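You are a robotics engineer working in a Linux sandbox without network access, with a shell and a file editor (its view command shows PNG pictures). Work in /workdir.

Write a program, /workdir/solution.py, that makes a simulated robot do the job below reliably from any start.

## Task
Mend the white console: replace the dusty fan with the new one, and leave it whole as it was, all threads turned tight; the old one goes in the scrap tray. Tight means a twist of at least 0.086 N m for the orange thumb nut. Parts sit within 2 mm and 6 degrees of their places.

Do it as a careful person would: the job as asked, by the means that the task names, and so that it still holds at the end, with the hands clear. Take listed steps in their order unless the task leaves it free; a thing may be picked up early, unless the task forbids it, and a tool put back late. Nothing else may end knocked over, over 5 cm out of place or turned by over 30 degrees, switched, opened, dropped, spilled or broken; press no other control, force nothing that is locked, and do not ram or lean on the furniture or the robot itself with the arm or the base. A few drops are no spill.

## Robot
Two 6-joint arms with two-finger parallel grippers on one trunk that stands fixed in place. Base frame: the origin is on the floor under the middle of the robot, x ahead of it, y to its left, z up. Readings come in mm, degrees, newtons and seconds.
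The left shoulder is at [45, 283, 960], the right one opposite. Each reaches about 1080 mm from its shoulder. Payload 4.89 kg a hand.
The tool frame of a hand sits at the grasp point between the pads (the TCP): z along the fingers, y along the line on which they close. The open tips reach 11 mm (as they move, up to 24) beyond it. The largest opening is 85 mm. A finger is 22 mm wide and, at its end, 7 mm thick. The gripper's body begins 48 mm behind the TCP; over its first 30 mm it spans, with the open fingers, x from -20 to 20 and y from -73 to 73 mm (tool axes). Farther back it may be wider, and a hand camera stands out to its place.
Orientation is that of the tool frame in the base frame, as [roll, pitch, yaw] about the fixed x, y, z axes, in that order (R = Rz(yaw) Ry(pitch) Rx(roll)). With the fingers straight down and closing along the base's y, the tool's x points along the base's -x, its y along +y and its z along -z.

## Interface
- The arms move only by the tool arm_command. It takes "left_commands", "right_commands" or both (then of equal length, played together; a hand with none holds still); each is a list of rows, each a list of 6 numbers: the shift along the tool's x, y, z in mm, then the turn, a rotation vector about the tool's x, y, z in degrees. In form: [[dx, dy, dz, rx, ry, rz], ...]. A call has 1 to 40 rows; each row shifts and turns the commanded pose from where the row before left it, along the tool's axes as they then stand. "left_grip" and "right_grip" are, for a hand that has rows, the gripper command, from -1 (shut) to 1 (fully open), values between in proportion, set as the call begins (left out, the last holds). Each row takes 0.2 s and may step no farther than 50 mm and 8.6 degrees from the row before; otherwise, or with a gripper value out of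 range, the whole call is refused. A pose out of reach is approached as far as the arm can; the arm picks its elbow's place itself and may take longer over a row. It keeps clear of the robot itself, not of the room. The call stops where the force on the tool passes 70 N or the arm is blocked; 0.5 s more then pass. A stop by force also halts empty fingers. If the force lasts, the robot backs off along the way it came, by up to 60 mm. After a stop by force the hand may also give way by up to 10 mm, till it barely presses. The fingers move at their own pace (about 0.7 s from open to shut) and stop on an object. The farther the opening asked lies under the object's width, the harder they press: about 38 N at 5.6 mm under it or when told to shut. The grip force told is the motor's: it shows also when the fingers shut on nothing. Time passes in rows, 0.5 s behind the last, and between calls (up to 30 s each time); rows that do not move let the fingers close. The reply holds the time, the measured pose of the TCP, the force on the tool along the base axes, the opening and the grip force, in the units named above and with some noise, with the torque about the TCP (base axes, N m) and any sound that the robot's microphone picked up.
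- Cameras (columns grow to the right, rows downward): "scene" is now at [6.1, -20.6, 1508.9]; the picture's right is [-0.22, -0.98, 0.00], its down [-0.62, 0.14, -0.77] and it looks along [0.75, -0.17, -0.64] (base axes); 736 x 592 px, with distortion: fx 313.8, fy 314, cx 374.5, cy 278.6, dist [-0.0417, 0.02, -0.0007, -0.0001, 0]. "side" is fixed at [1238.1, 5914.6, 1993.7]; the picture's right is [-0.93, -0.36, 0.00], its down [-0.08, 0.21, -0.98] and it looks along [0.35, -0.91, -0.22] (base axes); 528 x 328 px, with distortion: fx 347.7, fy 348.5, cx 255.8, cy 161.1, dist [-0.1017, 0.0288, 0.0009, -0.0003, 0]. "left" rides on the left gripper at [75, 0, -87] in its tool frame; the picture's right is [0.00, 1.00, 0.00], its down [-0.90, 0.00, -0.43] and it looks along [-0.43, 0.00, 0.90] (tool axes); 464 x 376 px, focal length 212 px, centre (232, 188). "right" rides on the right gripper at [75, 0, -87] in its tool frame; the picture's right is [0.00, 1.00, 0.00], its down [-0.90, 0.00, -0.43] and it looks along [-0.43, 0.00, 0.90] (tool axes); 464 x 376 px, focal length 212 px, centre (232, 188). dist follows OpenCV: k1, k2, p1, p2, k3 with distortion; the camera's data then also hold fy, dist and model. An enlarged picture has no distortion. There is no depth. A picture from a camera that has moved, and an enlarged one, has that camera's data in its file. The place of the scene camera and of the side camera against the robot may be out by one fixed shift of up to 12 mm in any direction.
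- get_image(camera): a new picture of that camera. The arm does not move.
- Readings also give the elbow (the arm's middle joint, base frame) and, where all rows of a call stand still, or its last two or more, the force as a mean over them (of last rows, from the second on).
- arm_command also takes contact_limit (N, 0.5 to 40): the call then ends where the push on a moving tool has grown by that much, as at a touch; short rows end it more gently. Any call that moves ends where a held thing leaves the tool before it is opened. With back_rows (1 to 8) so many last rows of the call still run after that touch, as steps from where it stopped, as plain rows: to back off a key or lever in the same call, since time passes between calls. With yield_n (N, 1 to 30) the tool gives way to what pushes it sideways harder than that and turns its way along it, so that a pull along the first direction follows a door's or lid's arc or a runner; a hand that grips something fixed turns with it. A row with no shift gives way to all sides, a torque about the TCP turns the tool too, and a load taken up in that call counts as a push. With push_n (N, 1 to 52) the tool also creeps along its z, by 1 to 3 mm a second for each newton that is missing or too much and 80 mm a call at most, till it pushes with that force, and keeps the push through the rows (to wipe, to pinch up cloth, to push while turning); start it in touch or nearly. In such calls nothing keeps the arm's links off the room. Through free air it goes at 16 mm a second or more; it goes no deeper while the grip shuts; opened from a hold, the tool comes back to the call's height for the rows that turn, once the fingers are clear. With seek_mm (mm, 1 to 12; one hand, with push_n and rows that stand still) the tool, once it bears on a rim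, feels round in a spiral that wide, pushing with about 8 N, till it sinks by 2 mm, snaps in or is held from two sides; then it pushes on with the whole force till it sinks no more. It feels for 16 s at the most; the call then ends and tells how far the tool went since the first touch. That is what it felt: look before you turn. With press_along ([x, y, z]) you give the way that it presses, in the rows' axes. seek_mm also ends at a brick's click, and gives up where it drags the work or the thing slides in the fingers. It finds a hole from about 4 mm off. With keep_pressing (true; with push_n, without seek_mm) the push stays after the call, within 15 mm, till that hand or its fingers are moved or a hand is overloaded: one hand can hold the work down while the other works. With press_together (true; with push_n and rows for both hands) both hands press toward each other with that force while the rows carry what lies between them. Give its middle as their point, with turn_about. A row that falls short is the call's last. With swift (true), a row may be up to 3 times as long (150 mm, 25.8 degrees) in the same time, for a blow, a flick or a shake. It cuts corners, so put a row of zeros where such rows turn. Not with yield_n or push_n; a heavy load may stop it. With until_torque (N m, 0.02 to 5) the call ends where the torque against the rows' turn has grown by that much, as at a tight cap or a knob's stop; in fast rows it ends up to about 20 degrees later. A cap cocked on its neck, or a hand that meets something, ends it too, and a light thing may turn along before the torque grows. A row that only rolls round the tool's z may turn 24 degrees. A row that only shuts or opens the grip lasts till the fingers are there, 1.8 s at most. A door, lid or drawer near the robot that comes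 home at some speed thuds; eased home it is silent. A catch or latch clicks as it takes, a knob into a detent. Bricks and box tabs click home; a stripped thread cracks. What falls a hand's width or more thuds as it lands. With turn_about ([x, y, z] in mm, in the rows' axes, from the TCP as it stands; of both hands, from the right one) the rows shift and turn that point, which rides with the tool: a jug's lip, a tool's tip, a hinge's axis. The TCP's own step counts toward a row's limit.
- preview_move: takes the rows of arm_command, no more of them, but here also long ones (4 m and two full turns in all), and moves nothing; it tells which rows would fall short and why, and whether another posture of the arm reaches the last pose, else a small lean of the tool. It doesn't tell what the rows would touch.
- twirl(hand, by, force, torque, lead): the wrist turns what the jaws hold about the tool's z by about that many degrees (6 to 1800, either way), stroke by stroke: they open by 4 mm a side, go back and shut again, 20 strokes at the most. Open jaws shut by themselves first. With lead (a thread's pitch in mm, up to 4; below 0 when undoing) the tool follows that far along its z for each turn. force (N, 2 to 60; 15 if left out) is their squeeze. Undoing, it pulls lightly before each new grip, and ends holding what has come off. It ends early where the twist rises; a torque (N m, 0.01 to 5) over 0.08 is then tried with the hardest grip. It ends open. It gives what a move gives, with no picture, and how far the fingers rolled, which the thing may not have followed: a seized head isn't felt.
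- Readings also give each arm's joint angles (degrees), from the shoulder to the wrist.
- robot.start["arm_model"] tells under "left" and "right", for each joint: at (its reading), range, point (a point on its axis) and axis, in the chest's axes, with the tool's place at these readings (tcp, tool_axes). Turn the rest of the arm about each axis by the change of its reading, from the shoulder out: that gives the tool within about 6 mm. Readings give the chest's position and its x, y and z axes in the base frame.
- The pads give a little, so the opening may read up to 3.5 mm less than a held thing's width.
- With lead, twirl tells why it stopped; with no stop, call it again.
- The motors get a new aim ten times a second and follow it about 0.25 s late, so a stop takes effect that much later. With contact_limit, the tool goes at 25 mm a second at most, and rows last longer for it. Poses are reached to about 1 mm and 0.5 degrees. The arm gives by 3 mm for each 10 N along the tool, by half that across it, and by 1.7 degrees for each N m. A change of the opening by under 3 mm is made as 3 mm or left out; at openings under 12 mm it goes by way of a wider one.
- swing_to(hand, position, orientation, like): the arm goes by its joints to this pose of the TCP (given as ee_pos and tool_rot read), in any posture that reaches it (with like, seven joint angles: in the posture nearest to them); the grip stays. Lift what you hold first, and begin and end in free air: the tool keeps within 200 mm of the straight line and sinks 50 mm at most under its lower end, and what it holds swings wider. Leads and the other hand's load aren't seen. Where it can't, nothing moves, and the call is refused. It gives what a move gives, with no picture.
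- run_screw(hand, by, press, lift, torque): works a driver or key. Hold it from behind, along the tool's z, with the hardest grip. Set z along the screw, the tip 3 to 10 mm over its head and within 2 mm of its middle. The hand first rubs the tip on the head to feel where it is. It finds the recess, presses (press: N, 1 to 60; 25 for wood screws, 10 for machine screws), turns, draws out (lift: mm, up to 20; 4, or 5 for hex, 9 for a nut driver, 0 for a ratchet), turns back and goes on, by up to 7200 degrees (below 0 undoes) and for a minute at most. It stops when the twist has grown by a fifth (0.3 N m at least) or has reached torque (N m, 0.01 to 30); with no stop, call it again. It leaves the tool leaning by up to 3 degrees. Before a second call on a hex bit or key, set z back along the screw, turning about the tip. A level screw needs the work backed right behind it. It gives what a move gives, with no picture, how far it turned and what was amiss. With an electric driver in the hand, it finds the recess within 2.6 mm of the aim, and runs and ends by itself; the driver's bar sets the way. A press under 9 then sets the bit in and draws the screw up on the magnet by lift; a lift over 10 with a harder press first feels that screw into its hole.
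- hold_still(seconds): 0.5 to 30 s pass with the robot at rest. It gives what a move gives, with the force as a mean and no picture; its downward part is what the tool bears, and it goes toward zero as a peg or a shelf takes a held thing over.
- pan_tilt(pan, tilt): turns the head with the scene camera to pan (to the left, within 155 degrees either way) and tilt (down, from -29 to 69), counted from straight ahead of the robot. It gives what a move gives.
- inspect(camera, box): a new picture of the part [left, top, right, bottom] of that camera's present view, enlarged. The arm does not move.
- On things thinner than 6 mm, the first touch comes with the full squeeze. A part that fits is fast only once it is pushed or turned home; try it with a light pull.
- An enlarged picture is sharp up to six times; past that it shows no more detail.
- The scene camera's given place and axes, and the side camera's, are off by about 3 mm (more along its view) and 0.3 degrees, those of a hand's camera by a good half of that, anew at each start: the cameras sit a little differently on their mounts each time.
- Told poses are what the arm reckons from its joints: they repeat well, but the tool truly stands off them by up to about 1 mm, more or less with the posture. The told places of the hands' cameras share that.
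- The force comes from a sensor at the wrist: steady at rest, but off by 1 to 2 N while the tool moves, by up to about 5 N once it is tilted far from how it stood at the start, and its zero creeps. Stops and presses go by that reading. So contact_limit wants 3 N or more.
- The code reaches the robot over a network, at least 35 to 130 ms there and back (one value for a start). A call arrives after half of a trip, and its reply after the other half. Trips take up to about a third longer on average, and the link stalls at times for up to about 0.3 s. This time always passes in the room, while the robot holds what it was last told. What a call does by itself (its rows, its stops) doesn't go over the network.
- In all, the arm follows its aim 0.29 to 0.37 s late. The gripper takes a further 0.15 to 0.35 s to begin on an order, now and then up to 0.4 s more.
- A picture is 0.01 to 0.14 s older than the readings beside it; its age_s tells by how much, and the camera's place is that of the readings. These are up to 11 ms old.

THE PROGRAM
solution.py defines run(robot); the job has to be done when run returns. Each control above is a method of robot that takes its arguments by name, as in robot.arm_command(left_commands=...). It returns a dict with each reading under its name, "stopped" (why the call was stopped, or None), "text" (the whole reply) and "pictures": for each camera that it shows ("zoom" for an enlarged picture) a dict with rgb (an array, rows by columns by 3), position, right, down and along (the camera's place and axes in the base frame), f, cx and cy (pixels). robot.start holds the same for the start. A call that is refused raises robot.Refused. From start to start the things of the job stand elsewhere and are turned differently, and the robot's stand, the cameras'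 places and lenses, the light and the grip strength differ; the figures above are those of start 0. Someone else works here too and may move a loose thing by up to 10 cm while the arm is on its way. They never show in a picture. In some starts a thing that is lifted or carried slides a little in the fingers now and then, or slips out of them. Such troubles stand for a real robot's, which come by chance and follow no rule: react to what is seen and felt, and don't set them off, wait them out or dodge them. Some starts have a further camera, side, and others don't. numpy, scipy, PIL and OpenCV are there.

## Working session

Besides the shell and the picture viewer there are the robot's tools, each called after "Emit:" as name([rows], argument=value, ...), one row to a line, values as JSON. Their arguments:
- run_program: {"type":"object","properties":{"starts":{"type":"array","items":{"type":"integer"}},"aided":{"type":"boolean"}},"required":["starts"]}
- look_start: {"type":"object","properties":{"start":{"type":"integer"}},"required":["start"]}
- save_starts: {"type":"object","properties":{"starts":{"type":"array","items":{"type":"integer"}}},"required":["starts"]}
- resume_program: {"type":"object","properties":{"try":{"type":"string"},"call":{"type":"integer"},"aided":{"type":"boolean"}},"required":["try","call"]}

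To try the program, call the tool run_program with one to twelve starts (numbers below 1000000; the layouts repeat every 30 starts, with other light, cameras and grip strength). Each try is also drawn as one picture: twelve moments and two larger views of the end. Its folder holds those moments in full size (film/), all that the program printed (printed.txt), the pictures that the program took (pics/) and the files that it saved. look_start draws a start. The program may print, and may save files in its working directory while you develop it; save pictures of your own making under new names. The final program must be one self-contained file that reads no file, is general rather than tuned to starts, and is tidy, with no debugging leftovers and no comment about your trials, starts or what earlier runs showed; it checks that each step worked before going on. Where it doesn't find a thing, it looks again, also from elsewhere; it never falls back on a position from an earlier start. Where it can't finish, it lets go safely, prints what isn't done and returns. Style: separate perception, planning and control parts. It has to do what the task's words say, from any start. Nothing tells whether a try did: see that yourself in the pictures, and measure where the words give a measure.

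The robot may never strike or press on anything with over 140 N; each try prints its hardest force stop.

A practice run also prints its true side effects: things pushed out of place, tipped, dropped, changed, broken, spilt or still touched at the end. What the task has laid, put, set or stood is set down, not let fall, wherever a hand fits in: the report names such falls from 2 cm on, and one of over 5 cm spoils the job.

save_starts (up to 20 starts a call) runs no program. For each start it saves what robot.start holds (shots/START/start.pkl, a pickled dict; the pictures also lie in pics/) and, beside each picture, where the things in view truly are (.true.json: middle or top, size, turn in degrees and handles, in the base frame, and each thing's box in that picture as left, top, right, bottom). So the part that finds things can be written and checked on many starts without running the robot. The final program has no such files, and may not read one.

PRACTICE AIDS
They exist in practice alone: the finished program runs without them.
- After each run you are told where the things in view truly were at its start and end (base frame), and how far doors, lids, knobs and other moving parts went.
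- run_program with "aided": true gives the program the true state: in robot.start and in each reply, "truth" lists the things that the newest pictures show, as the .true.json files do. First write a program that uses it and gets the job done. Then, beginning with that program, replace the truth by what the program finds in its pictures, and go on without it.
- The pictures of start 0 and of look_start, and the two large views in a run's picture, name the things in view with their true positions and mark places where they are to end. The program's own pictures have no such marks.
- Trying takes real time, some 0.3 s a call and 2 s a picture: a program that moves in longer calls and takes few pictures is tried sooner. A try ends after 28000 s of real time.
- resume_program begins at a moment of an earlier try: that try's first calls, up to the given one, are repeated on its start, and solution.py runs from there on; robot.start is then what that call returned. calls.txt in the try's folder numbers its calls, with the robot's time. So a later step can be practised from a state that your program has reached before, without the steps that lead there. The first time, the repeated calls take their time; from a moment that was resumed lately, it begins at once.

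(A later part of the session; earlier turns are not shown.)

Emit:
run_program(starts=[78,79,80,81,82,83,84,85,86,87,88,89], aided=true)

```text
start 78: the program ran to its end; ended at 786 s after 398 calls; force stops 0; side effects: none; picture: runs/049_start78/film.png
truly, at the start (base frame, mm): new fan middle [311.0, -298.0, 757.0], turned -33.0 degrees; fan hatch middle [425.0, -530.0, 821.0], turned -90.0 degrees; scrap top [520.0, -315.0, 754.0], turned -90.0 degrees; white console middle [425.0, -530.0, 784.0], turned -90.0 degrees; console work board middle [455.0, -530.0, 749.0], turned -90.0 degrees; purple small plug middle [553.0, -73.0, 749.0], turned 90.0 degrees; scrap tray middle [520.0, -315.0, 762.0], turned -90.0 degrees; red flat plug middle [562.0, -35.0, 749.0], turned 90.0 degrees; green small plug middle [552.0, 3.0, 749.0], turned 90.0 degrees; blue flat plug middle [564.0, -111.0, 749.0], turned 90.0 degrees; yellow small plug middle [556.0, -149.0, 749.0], turned 90.0 degrees
truly, at the end (base frame, mm): new fan middle [424.0, -529.0, 783.0], turned 0.0 degrees; fan hatch middle [424.0, -529.0, 821.0], turned -90.0 degrees; dusty fan middle [520.0, -314.0, 761.0], turned -90.0 degrees; scrap top [520.0, -315.0, 754.0], turned -90.0 degrees; white console middle [424.0, -529.0, 784.0], turned -90.0 degrees; console work board middle [455.0, -530.0, 749.0], turned -90.0 degrees; scrap tray middle [520.0, -315.0, 762.0], turned -90.0 degrees; console leaflet middle [744.0, -430.0, 873.0], turned -96.0 degrees
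Setback: the hatch slipped out of the fingers.
time 785.5 calls 398 views 65

start 79: the program ran to its end; ended at 817 s after 409 calls; force stops 0; side effects: none; picture: runs/049_start79/film.png
truly, at the start (base frame, mm): new fan middle [516.0, 8.0, 757.0], turned -119.0 degrees; fan hatch middle [711.0, -110.0, 821.0], turned -45.0 degrees; scrap top [626.0, 110.0, 754.0], turned -45.0 degrees; white console middle [711.0, -110.0, 784.0], turned -45.0 degrees; yellow small plug middle [534.0, 252.0, 749.0], turned 135.0 degrees; blue flat plug middle [512.0, 285.0, 749.0], turned 135.0 degrees; console work board middle [732.0, -88.0, 749.0], turned -45.0 degrees; purple small plug middle [478.0, 304.0, 749.0], turned 135.0 degrees; yellow lead middle [633.0, 352.0, 747.0]; scrap tray middle [626.0, 110.0, 762.0], turned -45.0 degrees; red flat plug middle [457.0, 337.0, 749.0], turned 135.0 degrees; blue lead middle [614.0, 386.0, 747.0]; purple lead middle [578.0, 404.0, 747.0]; lead mat middle [582.0, 408.0, 742.0], turned -45.0 degrees; green small plug middle [423.0, 357.0, 749.0], turned 135.0 degrees; red lead middle [559.0, 438.0, 747.0]
truly, at the end (base frame, mm): new fan middle [710.0, -110.0, 783.0], turned -135.0 degrees; fan hatch middle [710.0, -110.0, 821.0], turned -45.0 degrees; dusty fan middle [625.0, 110.0, 761.0], turned -45.0 degrees; scrap top [626.0, 110.0, 754.0], turned -45.0 degrees; white console middle [710.0, -110.0, 784.0], turned -45.0 degrees; console work board middle [732.0, -88.0, 749.0], turned -45.0 degrees; scrap tray middle [626.0, 110.0, 762.0], turned -45.0 degrees; console leaflet middle [941.0, 165.0, 873.0], turned -29.0 degrees
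Setback: the fingers did not get hold of the guard.
Setback: the guard is held askew.
time 816.8 calls 409 views 71

start 80: the program ran to its end; ended at 811 s after 424 calls; force stops 0; side effects: none; picture: runs/049_start80/film.png
truly, at the start (base frame, mm): new fan middle [549.0, 124.0, 757.0], turned 124.0 degrees; fan hatch middle [746.0, -4.0, 821.0], turned -45.0 degrees; scrap top [661.0, 216.0, 754.0], turned -45.0 degrees; scrap tray middle [661.0, 216.0, 762.0], turned -45.0 degrees; yellow small plug middle [569.0, 358.0, 749.0], turned 135.0 degrees; blue flat plug middle [548.0, 391.0, 749.0], turned 135.0 degrees; purple small plug middle [513.0, 410.0, 749.0], turned 135.0 degrees; white console middle [746.0, -4.0, 784.0], turned -45.0 degrees; yellow lead middle [669.0, 458.0, 747.0]; red flat plug middle [493.0, 443.0, 749.0], turned 135.0 degrees; blue lead middle [649.0, 492.0, 747.0]; purple lead middle [613.0, 510.0, 747.0]; green small plug middle [459.0, 463.0, 749.0], turned 135.0 degrees; lead mat middle [617.0, 514.0, 742.0], turned -45.0 degrees; console work board middle [767.0, 18.0, 749.0], turned -45.0 degrees; red lead middle [594.0, 544.0, 747.0]
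truly, at the end (base frame, mm): new fan middle [746.0, -3.0, 783.0], turned 135.0 degrees; fan hatch middle [746.0, -3.0, 821.0], turned -45.0 degrees; dusty fan middle [660.0, 217.0, 761.0], turned -45.0 degrees; scrap top [661.0, 216.0, 754.0], turned -45.0 degrees; white console middle [746.0, -3.0, 784.0], turned -45.0 degrees; console work board middle [767.0, 18.0, 749.0], turned -45.0 degrees; scrap tray middle [661.0, 216.0, 762.0], turned -45.0 degrees; console leaflet middle [1004.0, 292.0, 873.0], turned -66.0 degrees; green lead middle [559.0, 563.0, 747.0]; green small plug middle [459.0, 463.0, 749.0], turned 135.0 degrees
Setback: the hatch slipped out of the fingers.
Setback: the first nut slipped out of the fingers.
time 811.1 calls 424 views 73

start 81: the program ran to its end; ended at 768 s after 370 calls; force stops 0; side effects: none; picture: runs/049_start81/film.png
truly, at the start (base frame, mm): new fan middle [319.0, -246.0, 757.0], turned -38.0 degrees; fan hatch middle [425.0, -480.0, 821.0], turned -90.0 degrees; scrap top [520.0, -265.0, 754.0], turned -90.0 degrees; white console middle [425.0, -480.0, 784.0], turned -90.0 degrees; console work board middle [455.0, -480.0, 749.0], turned -90.0 degrees; purple small plug middle [553.0, -23.0, 749.0], turned 90.0 degrees; blue flat plug middle [564.0, -61.0, 749.0], turned 90.0 degrees; red flat plug middle [561.0, 15.0, 749.0], turned 90.0 degrees; yellow small plug middle [556.0, -99.0, 749.0], turned 90.0 degrees; green small plug middle [552.0, 53.0, 749.0], turned 90.0 degrees; purple lead middle [694.0, -23.0, 747.0]; blue lead middle [707.0, -61.0, 747.0]; lead mat middle [700.0, -23.0, 742.0], turned -90.0 degrees; red lead middle [705.0, 15.0, 747.0]; yellow lead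 middle [697.0, -99.0, 747.0]; green lead middle [693.0, 53.0, 747.0]
truly, at the end (base frame, mm): fan hatch middle [425.0, -480.0, 821.0], turned -90.0 degrees; dusty fan middle [521.0, -264.0, 761.0], turned -90.0 degrees; scrap top [520.0, -265.0, 754.0], turned -90.0 degrees; white console middle [425.0, -480.0, 784.0], turned -90.0 degrees; console work board middle [455.0, -480.0, 749.0], turned -90.0 degrees; scrap tray middle [520.0, -265.0, 762.0], turned -90.0 degrees; console leaflet middle [793.0, -419.0, 873.0], turned -105.0 degrees
time 767.9 calls 370 views 61

start 82: the program ran to its end; ended at 751 s after 381 calls; force stops 0; side effects: none; picture: runs/049_start82/film.png
truly, at the start (base frame, mm): new fan middle [324.0, -269.0, 757.0], turned -3.0 degrees; fan hatch middle [425.0, -530.0, 821.0], turned -90.0 degrees; scrap top [447.0, -289.0, 754.0], turned 131.0 degrees; purple small plug middle [553.0, -73.0, 749.0], turned 90.0 degrees; blue flat plug middle [564.0, -111.0, 749.0], turned 90.0 degrees; red flat plug middle [562.0, -35.0, 749.0], turned 90.0 degrees; white console middle [425.0, -530.0, 784.0], turned -90.0 degrees; yellow small plug middle [556.0, -149.0, 749.0], turned 90.0 degrees; green small plug middle [552.0, 3.0, 749.0], turned 90.0 degrees; console work board middle [455.0, -530.0, 749.0], turned -90.0 degrees; scrap tray middle [447.0, -289.0, 762.0], turned 131.0 degrees; purple lead middle [694.0, -73.0, 747.0]; lead mat middle [700.0, -73.0, 742.0], turned -90.0 degrees; green lead middle [693.0, 3.0, 747.0]; yellow lead middle [697.0, -149.0, 747.0]; red lead middle [705.0, -35.0, 747.0]
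truly, at the end (base frame, mm): new fan middle [426.0, -529.0, 783.0], turned -90.0 degrees; fan hatch middle [426.0, -529.0, 821.0], turned -90.0 degrees; dusty fan middle [446.0, -287.0, 761.0], turned -139.0 degrees; scrap top [447.0, -289.0, 754.0], turned 131.0 degrees; white console middle [426.0, -529.0, 784.0], turned -90.0 degrees; console work board middle [455.0, -530.0, 749.0], turned -90.0 degrees; scrap tray middle [447.0, -289.0, 762.0], turned 131.0 degrees; console leaflet middle [815.0, -458.0, 873.0], turned -90.0 degrees
time 751.3 calls 381 views 61

start 83: the program ran to its end; ended at 784 s after 394 calls; force stops 0; side effects: none; picture: runs/049_start83/film.png
truly, at the start (base frame, mm): new fan middle [574.0, -6.0, 757.0], turned 112.0 degrees; fan hatch middle [781.0, -110.0, 821.0], turned -45.0 degrees; scrap top [697.0, 110.0, 754.0], turned -45.0 degrees; yellow small plug middle [604.0, 252.0, 749.0], turned 135.0 degrees; blue flat plug middle [583.0, 285.0, 749.0], turned 135.0 degrees; purple small plug middle [549.0, 304.0, 749.0], turned 135.0 degrees; red flat plug middle [528.0, 337.0, 749.0], turned 135.0 degrees; green small plug middle [494.0, 357.0, 749.0], turned 135.0 degrees; yellow lead middle [704.0, 352.0, 747.0]; scrap tray middle [697.0, 110.0, 762.0], turned -45.0 degrees; purple lead middle [648.0, 404.0, 747.0]; blue lead middle [684.0, 386.0, 747.0]; lead mat middle [653.0, 408.0, 742.0], turned -45.0 degrees; red lead middle [629.0, 438.0, 747.0]; green lead middle [594.0, 457.0, 747.0]; yellow flat plug middle [806.0, 454.0, 749.0], turned -45.0 degrees
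truly, at the end (base frame, mm): new fan middle [782.0, -109.0, 783.0], turned 135.0 degrees; fan hatch middle [781.0, -109.0, 821.0], turned -45.0 degrees; dusty fan middle [696.0, 111.0, 761.0], turned 45.0 degrees; scrap top [697.0, 110.0, 754.0], turned -45.0 degrees; white console middle [781.0, -109.0, 784.0], turned -45.0 degrees; console work board middle [803.0, -88.0, 749.0], turned -45.0 degrees; scrap tray middle [697.0, 110.0, 762.0], turned -45.0 degrees; console leaflet middle [1083.0, 86.0, 873.0], turned -60.0 degrees
Setback: the guard slipped out of the fingers.
time 783.9 calls 394 views 64

start 84: the program ran to its end; ended at 781 s after 368 calls; force stops 0; side effects: none; picture: runs/049_start84/film.png
truly, at the start (base frame, mm): new fan middle [489.0, 105.0, 757.0], turned 17.0 degrees; fan hatch middle [746.0, -4.0, 821.0], turned -45.0 degrees; scrap top [661.0, 216.0, 754.0], turned -45.0 degrees; yellow small plug middle [569.0, 358.0, 749.0], turned 135.0 degrees; blue flat plug middle [548.0, 391.0, 749.0], turned 135.0 degrees; scrap tray middle [661.0, 216.0, 762.0], turned -45.0 degrees; purple small plug middle [513.0, 410.0, 749.0], turned 135.0 degrees; red flat plug middle [493.0, 443.0, 749.0], turned 135.0 degrees; green small plug middle [459.0, 463.0, 749.0], turned 135.0 degrees; white console middle [746.0, -4.0, 784.0], turned -45.0 degrees; yellow lead middle [669.0, 458.0, 747.0]; blue lead middle [649.0, 492.0, 747.0]; purple lead middle [613.0, 510.0, 747.0]; lead mat middle [617.0, 514.0, 742.0], turned -45.0 degrees; red lead middle [594.0, 544.0, 747.0]; console work board middle [767.0, 18.0, 749.0], turned -45.0 degrees
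truly, at the end (base frame, mm): new fan middle [746.0, -4.0, 783.0], turned 45.0 degrees; fan hatch middle [746.0, -4.0, 821.0], turned -45.0 degrees; dusty fan middle [661.0, 217.0, 761.0], turned -45.0 degrees; scrap top [661.0, 216.0, 754.0], turned -45.0 degrees; white console middle [746.0, -4.0, 784.0], turned -45.0 degrees; console work board middle [767.0, 18.0, 749.0], turned -45.0 degrees; scrap tray middle [661.0, 216.0, 762.0], turned -45.0 degrees; green lead middle [559.0, 563.0, 747.0]; green small plug middle [459.0, 463.0, 749.0], turned 135.0 degrees; console leaflet middle [939.0, 357.0, 873.0], turned -40.0 degrees
time 781.1 calls 368 views 61

start 85: the program ran to its end; ended at 738 s after 383 calls; force stops 0; side effects: none; picture: runs/049_start85/film.png
truly, at the start (base frame, mm): new fan middle [473.0, 152.0, 757.0], turned -66.0 degrees; fan hatch middle [711.0, 32.0, 821.0], turned -45.0 degrees; scrap top [626.0, 251.0, 754.0], turned -45.0 degrees; scrap tray middle [626.0, 251.0, 762.0], turned -45.0 degrees; yellow small plug middle [534.0, 394.0, 749.0], turned 135.0 degrees; blue flat plug middle [512.0, 426.0, 749.0], turned 135.0 degrees; yellow lead middle [633.0, 494.0, 747.0]; blue lead middle [614.0, 527.0, 747.0]; purple small plug middle [478.0, 445.0, 749.0], turned 135.0 degrees; purple lead middle [578.0, 545.0, 747.0]; lead mat middle [582.0, 549.0, 742.0], turned -45.0 degrees; red flat plug middle [457.0, 478.0, 749.0], turned 135.0 degrees; white console middle [711.0, 32.0, 784.0], turned -45.0 degrees; red lead middle [559.0, 580.0, 747.0]; yellow flat plug middle [735.0, 595.0, 749.0], turned -45.0 degrees; green small plug middle [423.0, 498.0, 749.0], turned 135.0 degrees
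truly, at the end (base frame, mm): new fan middle [711.0, 32.0, 783.0], turned -45.0 degrees; fan hatch middle [710.0, 32.0, 821.0], turned -45.0 degrees; dusty fan middle [625.0, 251.0, 761.0], turned -45.0 degrees; scrap top [626.0, 251.0, 754.0], turned -45.0 degrees; white console middle [710.0, 32.0, 784.0], turned -45.0 degrees; console work board middle [732.0, 53.0, 749.0], turned -45.0 degrees; scrap tray middle [626.0, 251.0, 762.0], turned -45.0 degrees; console leaflet middle [1005.0, 215.0, 873.0], turned -36.0 degrees; green lead middle [523.0, 598.0, 747.0]; green small plug middle [423.0, 498.0, 749.0], turned 135.0 degrees; red flat plug middle [457.0, 478.0, 749.0], turned 135.0 degrees; red lead middle [559.0, 580.0, 747.0]
time 737.7 calls 383 views 61

start 86: the program ran to its end; ended at 818 s after 411 calls; force stops 0; side effects: none; picture: runs/049_start86/film.png
truly, at the start (base frame, mm): new fan middle [475.0, -59.0, 755.0], turned 145.0 degrees; fan hatch middle [746.0, -145.0, 821.0], turned -45.0 degrees; scrap top [575.0, 47.0, 754.0], turned -151.0 degrees; yellow small plug middle [569.0, 217.0, 749.0], turned 135.0 degrees; blue flat plug middle [548.0, 249.0, 749.0], turned 135.0 degrees; purple small plug middle [513.0, 269.0, 749.0], turned 135.0 degrees; red flat plug middle [493.0, 302.0, 749.0], turned 135.0 degrees; scrap tray middle [575.0, 47.0, 762.0], turned -151.0 degrees; yellow lead middle [669.0, 317.0, 747.0]; green small plug middle [459.0, 322.0, 749.0], turned 135.0 degrees; blue lead middle [649.0, 351.0, 747.0]; purple lead middle [613.0, 368.0, 747.0]; lead mat middle [617.0, 373.0, 742.0], turned -45.0 degrees; red lead middle [594.0, 403.0, 747.0]; green lead middle [559.0, 422.0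, 747.0]; white console middle [746.0, -145.0, 784.0], turned -45.0 degrees
truly, at the end (base frame, mm): new fan middle [746.0, -145.0, 783.0], turned -134.0 degrees; fan hatch middle [746.0, -145.0, 821.0], turned -45.0 degrees; dusty fan middle [574.0, 47.0, 761.0], turned -61.0 degrees; scrap top [575.0, 47.0, 754.0], turned -151.0 degrees; white console middle [746.0, -145.0, 784.0], turned -45.0 degrees; console work board middle [767.0, -124.0, 749.0], turned -45.0 degrees; scrap tray middle [575.0, 47.0, 762.0], turned -151.0 degrees; console leaflet middle [987.0, 136.0, 873.0], turned -40.0 degrees
Setback: the guard slipped out of the fingers.
Setback: the fingers did not get hold of the dust filter.
time 817.5 calls 411 views 71

start 87: the program ran to its end; ended at 752 s after 375 calls; force stops 0; side effects: none; picture: runs/049_start87/film.png
truly, at the start (base frame, mm): new fan middle [511.0, 23.0, 757.0], turned 8.0 degrees; fan hatch middle [711.0, -39.0, 821.0], turned -45.0 degrees; scrap top [626.0, 180.0, 754.0], turned -45.0 degrees; yellow small plug middle [534.0, 323.0, 749.0], turned 135.0 degrees; blue flat plug middle [512.0, 355.0, 749.0], turned 135.0 degrees; purple small plug middle [478.0, 375.0, 749.0], turned 135.0 degrees; scrap tray middle [626.0, 180.0, 762.0], turned -45.0 degrees; yellow lead middle [633.0, 423.0, 747.0]; red flat plug middle [457.0, 408.0, 749.0], turned 135.0 degrees; blue lead middle [614.0, 457.0, 747.0]; purple lead middle [578.0, 474.0, 747.0]; lead mat middle [582.0, 479.0, 742.0], turned -45.0 degrees; green small plug middle [423.0, 428.0, 749.0], turned 135.0 degrees; red lead middle [559.0, 509.0, 747.0]; green lead middle [523.0, 528.0, 747.0]; console leaflet middle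 [889.0, 246.0, 873.0], turned -47.0 degrees
truly, at the end (base frame, mm): new fan middle [711.0, -39.0, 783.0], turned -45.0 degrees; fan hatch middle [710.0, -39.0, 821.0], turned -45.0 degrees; dusty fan middle [624.0, 180.0, 761.0], turned -45.0 degrees; scrap top [626.0, 180.0, 754.0], turned -45.0 degrees; white console middle [710.0, -39.0, 784.0], turned -45.0 degrees; console work board middle [732.0, -18.0, 749.0], turned -45.0 degrees; scrap tray middle [626.0, 180.0, 762.0], turned -45.0 degrees; console leaflet middle [889.0, 246.0, 873.0], turned -47.0 degrees; green lead middle [523.0, 528.0, 747.0]
time 751.9 calls 375 views 61

start 88: the program ran to its end; ended at 736 s after 370 calls; force stops 0; side effects: none; picture: runs/049_start88/film.png
truly, at the start (base frame, mm): new fan middle [552.0, -50.0, 757.0], turned 66.0 degrees; fan hatch middle [746.0, -145.0, 821.0], turned -45.0 degrees; scrap top [661.0, 74.0, 754.0], turned -45.0 degrees; yellow small plug middle [569.0, 217.0, 749.0], turned 135.0 degrees; blue flat plug middle [548.0, 249.0, 749.0], turned 135.0 degrees; scrap tray middle [661.0, 74.0, 762.0], turned -45.0 degrees; purple small plug middle [513.0, 269.0, 749.0], turned 135.0 degrees; red flat plug middle [493.0, 302.0, 749.0], turned 135.0 degrees; yellow lead middle [669.0, 317.0, 747.0]; blue lead middle [649.0, 351.0, 747.0]; purple lead middle [613.0, 368.0, 747.0]; green small plug middle [459.0, 322.0, 749.0], turned 135.0 degrees; lead mat middle [617.0, 373.0, 742.0], turned -45.0 degrees; red lead middle [594.0, 403.0, 747.0]; green lead middle [559.0, 422.0, 747.0]; yellow flat plug middle [770.0, 418.0, 749.0], turned -45.0 degrees
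truly, at the end (base frame, mm): new fan middle [746.0, -145.0, 783.0], turned 45.0 degrees; fan hatch middle [746.0, -145.0, 821.0], turned -45.0 degrees; dusty fan middle [661.0, 75.0, 761.0], turned -45.0 degrees; scrap top [661.0, 74.0, 754.0], turned -45.0 degrees; white console middle [746.0, -145.0, 784.0], turned -45.0 degrees; console work board middle [767.0, -124.0, 749.0], turned -45.0 degrees; scrap tray middle [661.0, 74.0, 762.0], turned -45.0 degrees; console leaflet middle [956.0, 88.0, 873.0], turned -44.0 degrees
time 736.0 calls 370 views 61

start 89: the program ran to its end; ended at 765 s after 393 calls; force stops 0; side effects: none; picture: runs/049_start89/film.png
truly, at the start (base frame, mm): new fan middle [585.0, -8.0, 757.0], turned 140.0 degrees; fan hatch middle [781.0, -110.0, 821.0], turned -45.0 degrees; scrap top [697.0, 110.0, 754.0], turned -45.0 degrees; yellow small plug middle [604.0, 252.0, 749.0], turned 135.0 degrees; blue flat plug middle [583.0, 285.0, 749.0], turned 135.0 degrees; purple small plug middle [549.0, 304.0, 749.0], turned 135.0 degrees; scrap tray middle [697.0, 110.0, 762.0], turned -45.0 degrees; white console middle [781.0, -110.0, 784.0], turned -45.0 degrees; red flat plug middle [528.0, 337.0, 749.0], turned 135.0 degrees; green small plug middle [494.0, 357.0, 749.0], turned 135.0 degrees; yellow lead middle [704.0, 352.0, 747.0]; console work board middle [803.0, -88.0, 749.0], turned -45.0 degrees; purple lead middle [648.0, 404.0, 747.0]; blue lead middle [684.0, 386.0, 747.0]; lead mat middle [653.0, 408.0, 742.0], turned -45.0 degrees
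truly, at the end (base frame, mm): new fan middle [781.0, -110.0, 783.0], turned 135.0 degrees; fan hatch middle [781.0, -110.0, 821.0], turned -45.0 degrees; dusty fan middle [695.0, 110.0, 761.0], turned -45.0 degrees; scrap top [697.0, 110.0, 754.0], turned -45.0 degrees; white console middle [781.0, -110.0, 784.0], turned -45.0 degrees; console work board middle [803.0, -88.0, 749.0], turned -45.0 degrees; scrap tray middle [697.0, 110.0, 762.0], turned -45.0 degrees; console leaflet middle [1079.0, 75.0, 873.0], turned -53.0 degrees
Setback: the guard slipped out of the fingers.
time 764.6 calls 393 views 64
```

```bash
cd /workdir && cat src/20_vision.py src/30_spot.py
```

```text
# ======================================================================================================
# Perception: pictures and fits
# ======================================================================================================

def camera_pose(picture):
    axes = np.column_stack([picture["right"], picture["down"], picture["along"]])
    return pose(picture["position"], axes=Rotation.from_matrix(axes).as_matrix())


def tint(colours):
    """Colours without their brightness."""
    return colours / (colours.sum(-1, keepdims=True) + 15)


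def ray_hits_boxes(eye, points, boxes):
    """Which of the points lie behind one of the boxes, seen from the eye."""
    way = points - eye
    way[np.abs(way) < 1e-9] = 1e-9
    hit = np.zeros(points.shape[:-1], bool)
    for low, high in boxes:
        a, b = (low - eye) / way, (high - eye) / way
        enter, leave = np.minimum(a, b).max(-1), np.maximum(a, b).min(-1)
        hit |= (enter < leave) & (enter < 1) & (leave > 0)
    return hit


class View:
    """A picture with its camera's pose. For a hand's camera, also where the hand stands in its way."""

    def __init__(self, picture, camera=None, tool=None, opening=85.0, balance=1.0):
        self.rgb = (np.asarray(picture["rgb"]) * balance).astype(np.float32)
        self.camera = camera_pose(picture) if camera is None else camera
        self.focal = np.array([picture["f"], picture.get("fy", picture["f"])], float)
        self.centre = np.array([picture["cx"], picture["cy"]], float) - 0.5
        self.dist = picture.get("dist")
        self.tool, self.opening = tool, opening
        self.screens = []   # further things in the way, as a pose and boxes in it

    def behind(self, *screens):
        """The same view with these things in the way."""
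        view = copy(self)
        view.screens = list(screens)
        return view

    def suited_to(self, kind, place):
        """The same view less what would pass for edges of a thing at this place: a mesh, or shades of red."""
        view = copy(self)
        if kind is FILTER:
            size = 2 * int(MESH_PITCH / 2 * self.pixels_per_mm(place[:3, 3])) + 1
            view.rgb = cv2.morphologyEx(self.rgb, cv2.MORPH_OPEN, np.ones((min(size, 15),) * 2))
        if kind is TRAY:
            view.rgb = 200 * np.clip((tint(self.rgb)[..., [0, 0, 0]] - 0.35) / 0.1, 0, 1)
        return view

    def project(self, points):
        local = carry(inverse(self.camera), points)
        x, y = np.moveaxis(local[..., :2] / np.maximum(local[..., 2:], 1e-3), -1, 0)
        if self.dist is not None:
            k1, k2, p1, p2, k3 = self.dist
            r = np.minimum(x * x + y * y, 4.0)
            gain = 1 + r * (k1 + r * (k2 + r * k3))
            x, y = x * gain + 2 * p1 * x * y + p2 * (r + 2 * x * x), y * gain + p1 * (r + 2 * y * y) + 2 * p2 * x * y
        return np.stack([x, y], -1) * self.focal + self.centre

    def pixels_per_mm(self, point):
        return self.focal[0] / max(carry(inverse(self.camera), point)[2], 1.0)

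    def pixels_apart(self, a, b):
        return float(np.linalg.norm(self.project(a[:3, 3]) - self.project(b[:3, 3])))

    def shows(self, points, margin=2):
        pixels = self.project(points)
        seen = ((pixels >= margin) & (pixels <= np.array(self.rgb.shape[1::-1]) - 1 - margin)).all(-1)
        hand = [] if self.tool is None else [(self.tool, gripper_boxes(self.opening))]
        for frame, boxes in hand + self.screens:
            back = inverse(frame)
            seen &= ~ray_hits_boxes(carry(back, self.camera[:3, 3]), carry(back, points), boxes)
        return seen

    def box_round(self, points):
        """A part of the picture that holds the points, of the picture's own shape and a sixth of its size at least."""
        size = np.array(self.rgb.shape[1::-1])
        pixels = np.clip(self.project(points), 0, size)
        half = size / 2 * np.clip((np.ptp(pixels, axis=0) / size).max(), 1 / 6, 1)
        middle = np.clip((pixels.min(0) + pixels.max(0)) / 2, half, size - half)
        return [int(value) for value in np.r_[middle - half, middle + half]]

    def sample(self, pixels):
        pixels = np.clip(pixels, -1e4, 1e4).astype(np.float32)
        return cv2.remap(self.rgb, pixels[..., 0], pixels[..., 1], cv2.INTER_LINEAR, borderMode=cv2.BORDER_REPLICATE)

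    def colours(self, points):
        """The colours of those of the points that are in sight."""
        return self.sample(self.project(points)[None])[0][self.shows(points)]

    def from_above(self, plane, half, grain):
        """The plane as a square picture, rows along its y and columns along its x, and where that is in sight."""
        steps = np.arange(-round(half / grain), round(half / grain) + 1) * grain
        points = carry(plane, np.stack([*np.meshgrid(steps, steps), np.zeros((len(steps),) * 2)], -1))
        stride = max(1, len(steps) // 100)
        seen = self.shows(points[::stride, ::stride]).astype(np.uint8)
        seen = cv2.erode(cv2.resize(seen, points.shape[:2], interpolation=cv2.INTER_NEAREST), np.ones((3, 3)))
        return self.sample(self.project(points)), seen > 0


def thinned(shape, count):
    return shape[np.unique(np.linspace(0, len(shape) - 1, count).astype(int))]


def edge_likeness(image, seen, kind):
    """How much (up to 1) each pixel looks like an edge, without and with a sign, for normals in 16 directions."""
    image = cv2.GaussianBlur(16 * np.sqrt(image), (0, 0), 0.8)
    dx, dy = cv2.Sobel(image, cv2.CV_32F, 1, 0) / 8, cv2.Sobel(image, cv2.CV_32F, 0, 1) / 8
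    channel = np.array(kind.channel, np.float32)
    gx, gy = dx @ channel, dy @ channel
    xx, xy, yy = (dx * dx).mean(-1), (dx * dy).mean(-1), (dy * dy).mean(-1)
    angle = np.arange(16, dtype=np.float32)[:, None, None] * np.pi / 8
    c, s = np.cos(angle), np.sin(angle)
    likeness = np.stack([(c * c * xx + 2 * c * s * xy + s * s * yy) / (xx + yy + 4),
                         np.maximum((c * gx + s * gy) / np.sqrt(gx * gx + gy * gy + 4), 0)])
    return np.where(seen, likeness * likeness * likeness, np.float32(0.2))


def direction_index(x, y, sign):
    return (np.rint(np.arctan2(y, x) * (8 / np.pi)).astype(int) + 8 * (sign < 0)) % 16


def squareness(eye, positions, normals):
    """1 for faces that are turned well toward the eye, down to 0 for those seen edge-on, which fit any line."""
    rays = eye - positions
    return np.clip(2.8 * (rays * normals).sum(-1) / np.linalg.norm(rays, axis=-1), 0, 1)


def search(view, kind, plane, reach, yaws, count=3):
    """The poses on a plane, within reach of its origin, at which the picture's edges run most like the kind's."""
    shape = thinned(kind.shape[np.abs(kind.shape[:, 2] - kind.face) < 2], 160)
    grain = max(kind.grain, reach / 200)
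    rim = int(np.linalg.norm(shape[:, :2], axis=1).max() / grain) + 2
    likeness = edge_likeness(*view.from_above(plane @ pose((0, 0, kind.face)), reach + rim * grain, grain), kind)
    size = likeness.shape[-1] - 2 * rim
    best, best_yaw = np.full((size, size), -1.0, np.float32), np.zeros((size, size))
    for yaw in yaws:
        score = np.zeros((size, size), np.float32)
        x, y, _, nx, ny, _, sign, _ = spun(shape, yaw).T
        columns, rows = rim + np.rint(np.array([x, y]) / grain).astype(int)
        for signed, index, row, column in zip(np.abs(sign).astype(int), direction_index(nx, ny, sign), rows, columns):
            score += likeness[signed, index, row:row + size, column:column + size]
        best_yaw[score > best] = yaw
        best = np.maximum(best, score)
    found = []
    for _ in range(count):
        row, column = np.unravel_index(best.argmax(), best.shape)
        if best[row, column] < 0:
            break
        x, y = (np.array([column, row]) - (size - 1) / 2) * grain
        found.append(plane @ pose((x, y, 0), best_yaw[row, column]))
        cv2.circle(best, (int(column), int(row)), int(4 / grain), -1.0, -1)
    return found


class TiltedSearch:
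    """A search for a thing that may have come to rest at any tilt, round the origin of a level plane.

    Many poses are tried at random and the best ones are improved step by step, at first on smeared edges.
    """

    def __init__(self, view, kind, plane, reach):
        self.kind, self.plane, self.reach, self.grain = kind, plane, reach, 1.5 * kind.grain
        self.shape = thinned(kind.shape[kind.shape[:, 7] <= 0], 48).astype(np.float32)
        self.eye = carry(inverse(plane), view.camera[:3, 3]).astype(np.float32)
        self.sharp = edge_likeness(*view.from_above(plane, reach + 1.5 * kind.radius, self.grain), kind)
        self.random = np.random.default_rng(0)

    def smeared(self, span):
        kernel = np.ones((2 * round(span / self.grain) + 1,) * 2)
        return np.array([[cv2.GaussianBlur(cv2.dilate(layer, kernel), (3, 3), 0.6) for layer in layers]
                         for layers in self.sharp])

    def scores(self, likeness, positions, axes):
        rows = axes.astype(np.float32).transpose(1, 0, 2)
        x, y, z = rows @ self.shape[:, :3].T + (positions - self.eye).T[..., None].astype(np.float32)
        dx, dy, dz = rows @ np.cross(UP, self.shape[:, 3:6]).T.astype(np.float32)
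        last, sign = likeness.shape[-1] - 1, self.shape[:, 6]
        column, row = (np.clip((eye - ray / z * self.eye[2]) / self.grain + last / 2 + 0.5, 0, last).astype(int)
                       for eye, ray in zip(self.eye, (x, y)))
        index = direction_index(y * dz - dy * z, dx * z - x * dz, sign)
        scores = likeness[np.abs(sign).astype(int), index, row, column].mean(-1)
        return scores * squareness(self.eye, positions, axes[..., 2])

    def best(self, likeness, positions, axes):
        """The score, the position and the axes of the best of the poses."""
        scores = self.scores(likeness, positions, axes)
        return scores.max(), positions[scores.argmax()], axes[scores.argmax()]

    def run(self, floor_at):
        """The likeliest poses. floor_at gives the lowest and the highest level on which the thing may stand."""
        span, size = self.kind.radius / 14, 3000
        lean = self.random.uniform(-50, 50, (size, 3)) * [1, 1, 0]
        axes = (Rotation.from_rotvec(lean, degrees=True)
                * Rotation.from_rotvec(np.outer(self.random.uniform(-np.pi, np.pi, size), UP))).as_matrix()
        depth = -(axes[:, 2] @ self.kind.corners.T).min(1)
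        likeness, leads = self.smeared(span), []
        for cell in product(np.arange(-self.reach, self.reach + 1, 2.5 * span), repeat=2):
            low, high = np.array(floor_at(self.plane @ pose((*cell, 0)))) - self.plane[2, 3]
            positions = self.random.uniform((-span, -span, low), (span, span, high), (size, 3)) + (*cell, 0)
            leads.append(self.best(likeness, positions + np.outer(depth, UP), axes))
        for step, kept in zip(span * np.array([0.7, 0.5, 0.35, 0.25, 0.15, 0.1]), (120, 80, 60, 40, 30, 20)):
            likeness = self.smeared(step)
            shifts = self.random.normal(0, step, (size // 3, 3)) * [1, 1, 2]
            spread = step / self.kind.radius * np.array([3, 3, 1])
            turns = Rotation.from_rotvec(self.random.normal(0, spread, shifts.shape)).as_matrix()
            leads = [self.best(likeness, position + shifts, axes @ turns)
                     for _, position, axes in sorted(leads, key=lambda lead: -lead[0])[:kept]]
        leads.sort(key=lambda lead: -lead[0])
        return [self.plane @ pose(position, axes=axes) for _, position, axes in leads]


def match_edges(view, kind, place, span):
    """For each point of the shape in sight, the nearest strong edge of the picture within span mm across it.

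    Gives the points, the edges' pixels, the normals in the picture and weights that are 0 where none is found.
    """
    points, normals = carry(place, kind.shape[:, :3]), kind.shape[:, 3:6] @ place[:3, :3].T
    facing = ((view.camera[:3, 3] - points) * normals).sum(1)
    seen = view.shows(points, margin=4) & (facing * kind.shape[:, 7] >= 0)
    points, normals, signs = points[seen], normals[seen], kind.shape[seen, 6:7]
    if not len(points):
        return kind.shape[seen, :3], np.zeros((0, 2)), np.zeros((0, 2)), np.zeros(0)
    pixels = view.project(points)
    along = view.project(points + 0.1 * np.cross(place[:3, 2], normals)) - pixels
    along /= np.linalg.norm(along, axis=1, keepdims=True)
    across = along[:, ::-1] * [1, -1]
    across *= np.sign(((view.project(points + 0.1 * normals) - pixels) * across).sum(1, keepdims=True))
    reach = max(span * view.pixels_per_mm(place[:3, 3]), 1.5)
    offsets = np.arange(-np.ceil(2 * reach + 3.6), np.ceil(2 * reach + 3.6) + 1) / 2
    line = pixels[:, None] + offsets[:, None] * across[:, None]
    profile = sum(view.sample(line + side * along[:, None]) for side in (-1.2, 0, 1.2)) / 3
    slope = cv2.GaussianBlur(np.gradient(profile, 0.5, axis=1), (7, 1), 1.2)
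    strength = np.where(signs == 0, np.sqrt((slope ** 2).mean(-1)), signs * (slope @ np.array(kind.channel)))
    middle = strength[:, 1:-1]
    peak = (middle >= strength[:, :-2]) & (middle > strength[:, 2:]) & (np.abs(offsets[1:-1]) <= reach)
    merit = np.where(peak, np.sqrt(np.maximum(middle, 0)) * np.exp(-(offsets[1:-1] / reach) ** 2), 0)
    rows, index = np.arange(len(points)), merit.argmax(1) + 1
    before, top, after = (strength[rows, index + k] for k in (-1, 0, 1))
    offset = offsets[index] + 0.25 * (before - after) / np.minimum(before - 2 * top + after, -1e-6)
    contrast = top / (1.0 + 0.015 * profile[rows, index].mean(-1))
    weights = np.where(merit.max(1) > 0, np.clip(contrast - 0.6, 0, 2) / 2, 0)
    return kind.shape[seen, :3], pixels + np.clip(offset, -reach, reach)[:, None] * across, across, weights


def solve(misfit, state, slack, noise, rounds=3):
    """Robust least squares. misfit gives residuals and weights; slack is how far each unknown may stray from 0.

    Residuals of up to about three times the noise are never left out as strays.
    """
    for _ in range(rounds):
        residual, weights = misfit(state)
        if weights.sum() < 5:
            break
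        jacobian = np.column_stack([(misfit(state + 1e-3 * unit)[0] - residual) / 1e-3 for unit in np.eye(len(state))])
        scale = max(1.5 * np.median(np.abs(residual[weights > 0])), noise)
        weights = weights * np.maximum(1 - (residual / (3.5 * scale)) ** 2, 0) ** 2 / (2 * scale) ** 2
        normal = jacobian.T @ (weights[:, None] * jacobian) + np.diag(1 / slack ** 2)
        state = state - np.linalg.solve(normal, jacobian.T @ (weights * residual) + state / slack ** 2)
    return state


def edge_misfit(views, matches, place):
    residuals = [((view.project(carry(place, points)) - pixels) * across).sum(1)
                 for view, (points, pixels, across, _) in zip(views, matches)]
    return np.concatenate(residuals), np.concatenate([match[3] for match in matches])


@dataclass
class Fit:
    kind: Kind
    place: np.ndarray
    quality: float      # the share of the points in sight that lie on an edge
    seen: float         # the share of the points that are in sight

    @property
    def merit(self):
        return self.quality * min(1.0, self.seen / 0.25)


LYING = np.array([10, 10, 0.05, 0.05, 0.05, 10])    # the slack of a thing on a known face
UPRIGHT = np.array([10, 10, 5.0, 0.05, 0.05, 10])
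FREE = np.array([10, 10, 5.0, 5.0, 5.0, 10])
TILTED = np.array([10, 10, 8.0, 15.0, 15.0, 10])
HELD = np.array([10, 10, 3.0, 0.3, 3.0, 10])        # between the pads it can tilt about its y alone


def fit(views, kind, guess, slack, spans=(2.0, 1.4, 1.0, 0.7, 0.5)):
    """Draws a guessed pose onto the edges in the pictures."""
    state, scale = np.zeros(6), views[0].pixels_per_mm(guess[:3, 3])
    for span in spans:
        matches = [match_edges(view, kind, guess @ twist(state), span) for view in views]
        noise = 0.25 + 0.3 * (span - spans[-1]) * scale
        state = solve(lambda s: edge_misfit(views, matches, guess @ twist(s)), state, slack, noise)
    place = guess @ twist(state)
    residual, weights = edge_misfit(views, matches, place)
    quality = (np.minimum(2 * weights, 1) * (np.abs(residual) < max(0.7, 0.25 * scale))).sum() / max(len(weights), 1)
    quality *= squareness(views[0].camera[:3, 3], place[:3, 3], place[:3, 2])
    return Fit(kind, place, float(quality), len(weights) / len(views) / len(kind.shape))


def calibrate(views, places, top):
    """The error of the camera's told pose, as a pose in the camera's frame, and the console's true pose.

    The views show the closed console at different turns of the wrist, places are its poses as each view
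    has them, and top is the height of its top as felt by the fingers.
    """
    told = [view.camera for view in views]
    console = at_height(levelled(places[0]), top)
    slack = np.array([3, 3, 3, 0.25, 0.25, 0.25, 10, 10, 0.02, 0.1, 0.1, 5])

    def placed(state):
        for view, camera in zip(views, told):
            view.camera = camera @ twist(state[:6])
        return console @ twist(state[6:])

    matches = [match_edges(view, CLOSED_CONSOLE, place, 0.6) for view, place in zip(views, places)]
    state = np.zeros(12)
    for noise in (10.0, 3.0, 1.0, 0.25):
        state = solve(lambda s: edge_misfit(views, matches, placed(s)), state, slack, noise, rounds=5)
    return twist(state[:6]), placed(state)


def locate(view, kind, guesses, reach, swing, slack, count=3):
    """Fits of a thing that lies within reach and swing of one of the guessed poses, best first."""
    view = view.suited_to(kind, guesses[0])
    step = min(np.degrees(2 * max(kind.grain, reach / 150) / kind.radius), 8.0)
    steps = int(min(swing, kind.period / 2) / step + 0.5)
    fits = [fit([view], kind, start, slack) for guess in guesses
            for start in search(view, kind, guess, reach, np.arange(-steps, steps + 1) * step, count)]
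    return sorted(fits, key=lambda f: -f.merit)


def locate_tilted(view, kind, plane, reach, floor_at):
    """Fits of a thing that lies at any tilt within reach of a level plane's origin."""
    view = view.suited_to(kind, plane)
    return [fit([view], kind, start, TILTED, spans=(3.0, 2.0, 1.4, 1.0, 0.7, 0.5))
            for start in TiltedSearch(view, kind, plane, reach).run(floor_at)]


def poses_near(kind, guess, levels):
    """Poses that a loose thing may have if it seems to lie at a guess: flat on one of the levels, or tilted."""
    poses = [at_height(levelled(guess), level) for level in levels if abs(level - guess[2, 3]) < 15] + [guess]
    if kind is not NUT:
        poses += [guess @ twist(np.r_[0, 0, 0, 12 * np.cos(way), 12 * np.sin(way), 0])
                  for way in np.arange(6) * np.pi / 3]
    if kind.period == 180:
        poses += [guess @ pose(yaw=90)]     # the outline is square, or nearly
    return poses


def locate_in_both(views, kind, guess, levels):
    """Fits of a thing that lies about at a guess, on which two pictures from different places agree."""
    swing, slack = (0, LYING) if kind is NUT else (10, TILTED)
    guesses = poses_near(kind, guess, levels)
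    leads = [found.place for view in views for found in locate(view, kind, guesses, 14, swing, slack, count=2)[:8]]
    views, fits = [view.suited_to(kind, guesses[0]) for view in views], []
    for lead in leads:
        if kind is NUT:     # too small for its size in one picture to tell its height
            lead = fit(views, kind, lead, UPRIGHT).place
        first, last = (fit([view], kind, lead, slack) for view in views)
        gap = np.linalg.norm((first.place - last.place)[:3, 3])
        if gap < 4:
            fits.append(Fit(kind, last.place, (first.merit + last.merit) / 2 - 0.03 * gap, seen=1.0))
    return fits


def locate_held(view, kind, guess):
    """The fit of a thing between the pads, where it may have slid down or tilted since the guess, or None."""
    def strayed(found):
        return np.abs(untwist(inverse(guess) @ found.place)).sum()

    slid = [guess @ twist(np.r_[0, 0, -drop, 0, tilt, 0]) for drop in (0, 3, 6) for tilt in (0, -6, 6)]
    fits = [found for found in locate(view, kind, slid, 10, 6, HELD, count=2)
            if found.merit >= kind.good and abs((inverse(view.tool) @ found.place)[1, 3]) < 1.2]
    return max(fits, key=lambda found: found.merit - 0.006 * strayed(found), default=None)
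# ======================================================================================================
# Perception: finding things from afar
# ======================================================================================================

def console_pattern(half, grain, yaw):
    """How bright the closed console and the mat round it are in red, seen from above, and where that holds."""
    steps = np.arange(-round(half / grain), round(half / grain) + 1) * grain
    points = carry(pose(yaw=-yaw), np.stack([*np.meshgrid(steps, steps), np.zeros((len(steps),) * 2)], -1))
    u, v = np.abs(points[..., 0]), np.abs(points[..., 1])
    pattern = np.select([(u < 32) & (v < 8), (u < 52) & (v > 15) & (v < 57), (u > 77) & (u < 113) & (v < 70),
                         (u < 125) & (v < 90)], [0.2, 0.65, 0.7, 1.0], 0.55)
    return cv2.GaussianBlur(pattern.astype(np.float32), (0, 0), 0.8), ((u < 135) & (v < 100)).astype(np.float32)


def spot_console(view, plane, reach, grain=4.0):
    """How much (up to 1) the likeliest place within reach of a plane's origin looks like the console, and its pose."""
    half = CONSOLE.radius + 15
    image, seen = view.from_above(plane, reach + half, grain)
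    red, seen = cv2.GaussianBlur(image[..., 0] / 255, (0, 0), 0.8) * seen, seen.astype(np.float32)
    best = (0.0, plane)
    for yaw in range(0, 180, 3):
        pattern, mask = console_pattern(half, grain, yaw)
        area, a, aa, b, bb, ab = (cv2.matchTemplate(first, second * mask, cv2.TM_CCORR) for first, second in (
            (seen, 1), (red, 1), (red * red, 1), (seen, pattern), (seen, pattern * pattern), (red, pattern)))
        area = np.maximum(area, 1)
        spread = (aa - a * a / area + 1e-3 * area) * (bb - b * b / area + 1e-3 * area)
        score = (ab - a * b / area) / np.sqrt(np.maximum(spread, 1e-6)) * np.minimum(area / mask.sum() / 0.8, 1)
        row, column = np.unravel_index(score.argmax(), score.shape)
        if score[row, column] > best[0]:
            x, y = (np.array([column, row]) - (len(score) - 1) / 2) * grain
            best = (float(score[row, column]), plane @ pose((x, y, 0), yaw))
    return best


def white_balance(view, console):
    """The gains of red, green and blue that make the console's top a light grey."""
    return 205 / np.percentile(view.colours(carry(console, box((0, 0), (72, 80), 0)[:, :3])), 70, axis=0)


def is_blue(colours):
    return tint(colours)[..., 2] - tint(colours)[..., 0] > 0.12


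def is_brown(colours):
    return (tint(colours)[..., 0] - tint(colours)[..., 2] > 0.03) & (tint(colours)[..., 0] < 0.48)


def is_orange(colours):
    red, green, blue = np.moveaxis(tint(colours), -1, 0)
    return (red > 0.44) & (green - blue > 0.1 * (red - blue)) & (green - blue < 0.6 * (red - blue))


def is_red(colours):
    return (tint(colours)[..., 0] > 0.46) & ~is_orange(colours)


def is_grey(colours):
    return np.ptp(tint(colours), axis=-1) < 0.08


@dataclass(eq=False)
class Part:
    """One thing of the job."""
    name: str
    kind: Kind
    colour: object          # a test that the colours at the marks pass
    marks: np.ndarray
    seat: np.ndarray = None     # its pose in the console
    rim: float = 0.0            # the height over the seat at which it meets what guides it
    push: float = 10.0          # the force in N that takes it home
    place: np.ndarray = None    # where it was last seen, laid or held
    seated: bool = False
    dropped: bool = False

    def has_colour(self, view, place):
        colours = view.colours(carry(place, self.marks[:, :3]))
        return len(colours) > 0 and self.colour(colours).mean() > 0.5

    def best_of(self, view, fits):
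        """The first of the fits that is good and has the right colour, or None."""
        return next((f for f in fits if f.merit >= self.kind.good and self.has_colour(view, f.place)), None)


class Ground:
    """A map, in the console's frame, of where the mat and the bench are seen to be bare."""
    HALF, GRAIN = 700.0, 4.0
    FRONT, BACK = -190.0, 120.0     # the bench is used no farther than this from the console's middle line

    def __init__(self):
        steps = np.arange(-self.HALF, self.HALF + 1, self.GRAIN)
        self.xy = np.stack(np.meshgrid(steps, steps), -1)
        self.bare = {level: np.zeros(self.xy.shape[:2], bool) for level in (BOARD_TOP, BENCH_TOP)}

    def plain(self, view, console, level):
        """The colours at a level, and where they are near, in sight and without an edge but a shadow's soft one."""
        image, seen = view.from_above(raised(console, level), self.HALF, self.GRAIN / 2)
        sharp, soft = (cv2.GaussianBlur(16 * np.sqrt(image), (0, 0), blur) for blur in (1.2, 4.0))
        slopes = [np.hypot(*np.gradient(picture, axis=(0, 1))).max(-1) for picture in (sharp, sharp - soft)]
        near = np.linalg.norm(carry(inverse(console), view.camera[:3, 3])[:2] - self.xy, axis=-1) < 400
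        smooth = (seen & ((slopes[0] < 3) | (slopes[1] < 1.8))).astype(np.uint8)
        return (sharp[::2, ::2] / 16) ** 2, cv2.erode(smooth, np.ones((2, 2)))[::2, ::2] * near

    def add(self, view, console):
        view = view.behind(*view.screens, (console, CONSOLE_BODY))
        colours, plain = self.plain(view, console, BOARD_TOP)
        self.bare[BOARD_TOP] |= cv2.morphologyEx(plain * is_blue(colours), cv2.MORPH_OPEN, np.ones((5, 5))) > 0
        colours, plain = self.plain(view, console, BENCH_TOP)
        pale = plain * is_grey(colours) * (colours.mean(-1) > 60) * (self.xy[..., 1] < self.BACK)
        _, patches = cv2.connectedComponents(cv2.morphologyEx(pale, cv2.MORPH_OPEN, np.ones((5, 5))))
        known = (cv2.dilate(self.bare[BOARD_TOP].astype(np.uint8), np.ones((15, 15))) > 0) | self.bare[BENCH_TOP]
        beside_mat = np.bincount(patches[known], minlength=patches.max() + 1)
        self.bare[BENCH_TOP] |= (patches > 0) & (beside_mat[patches] > 20)
```

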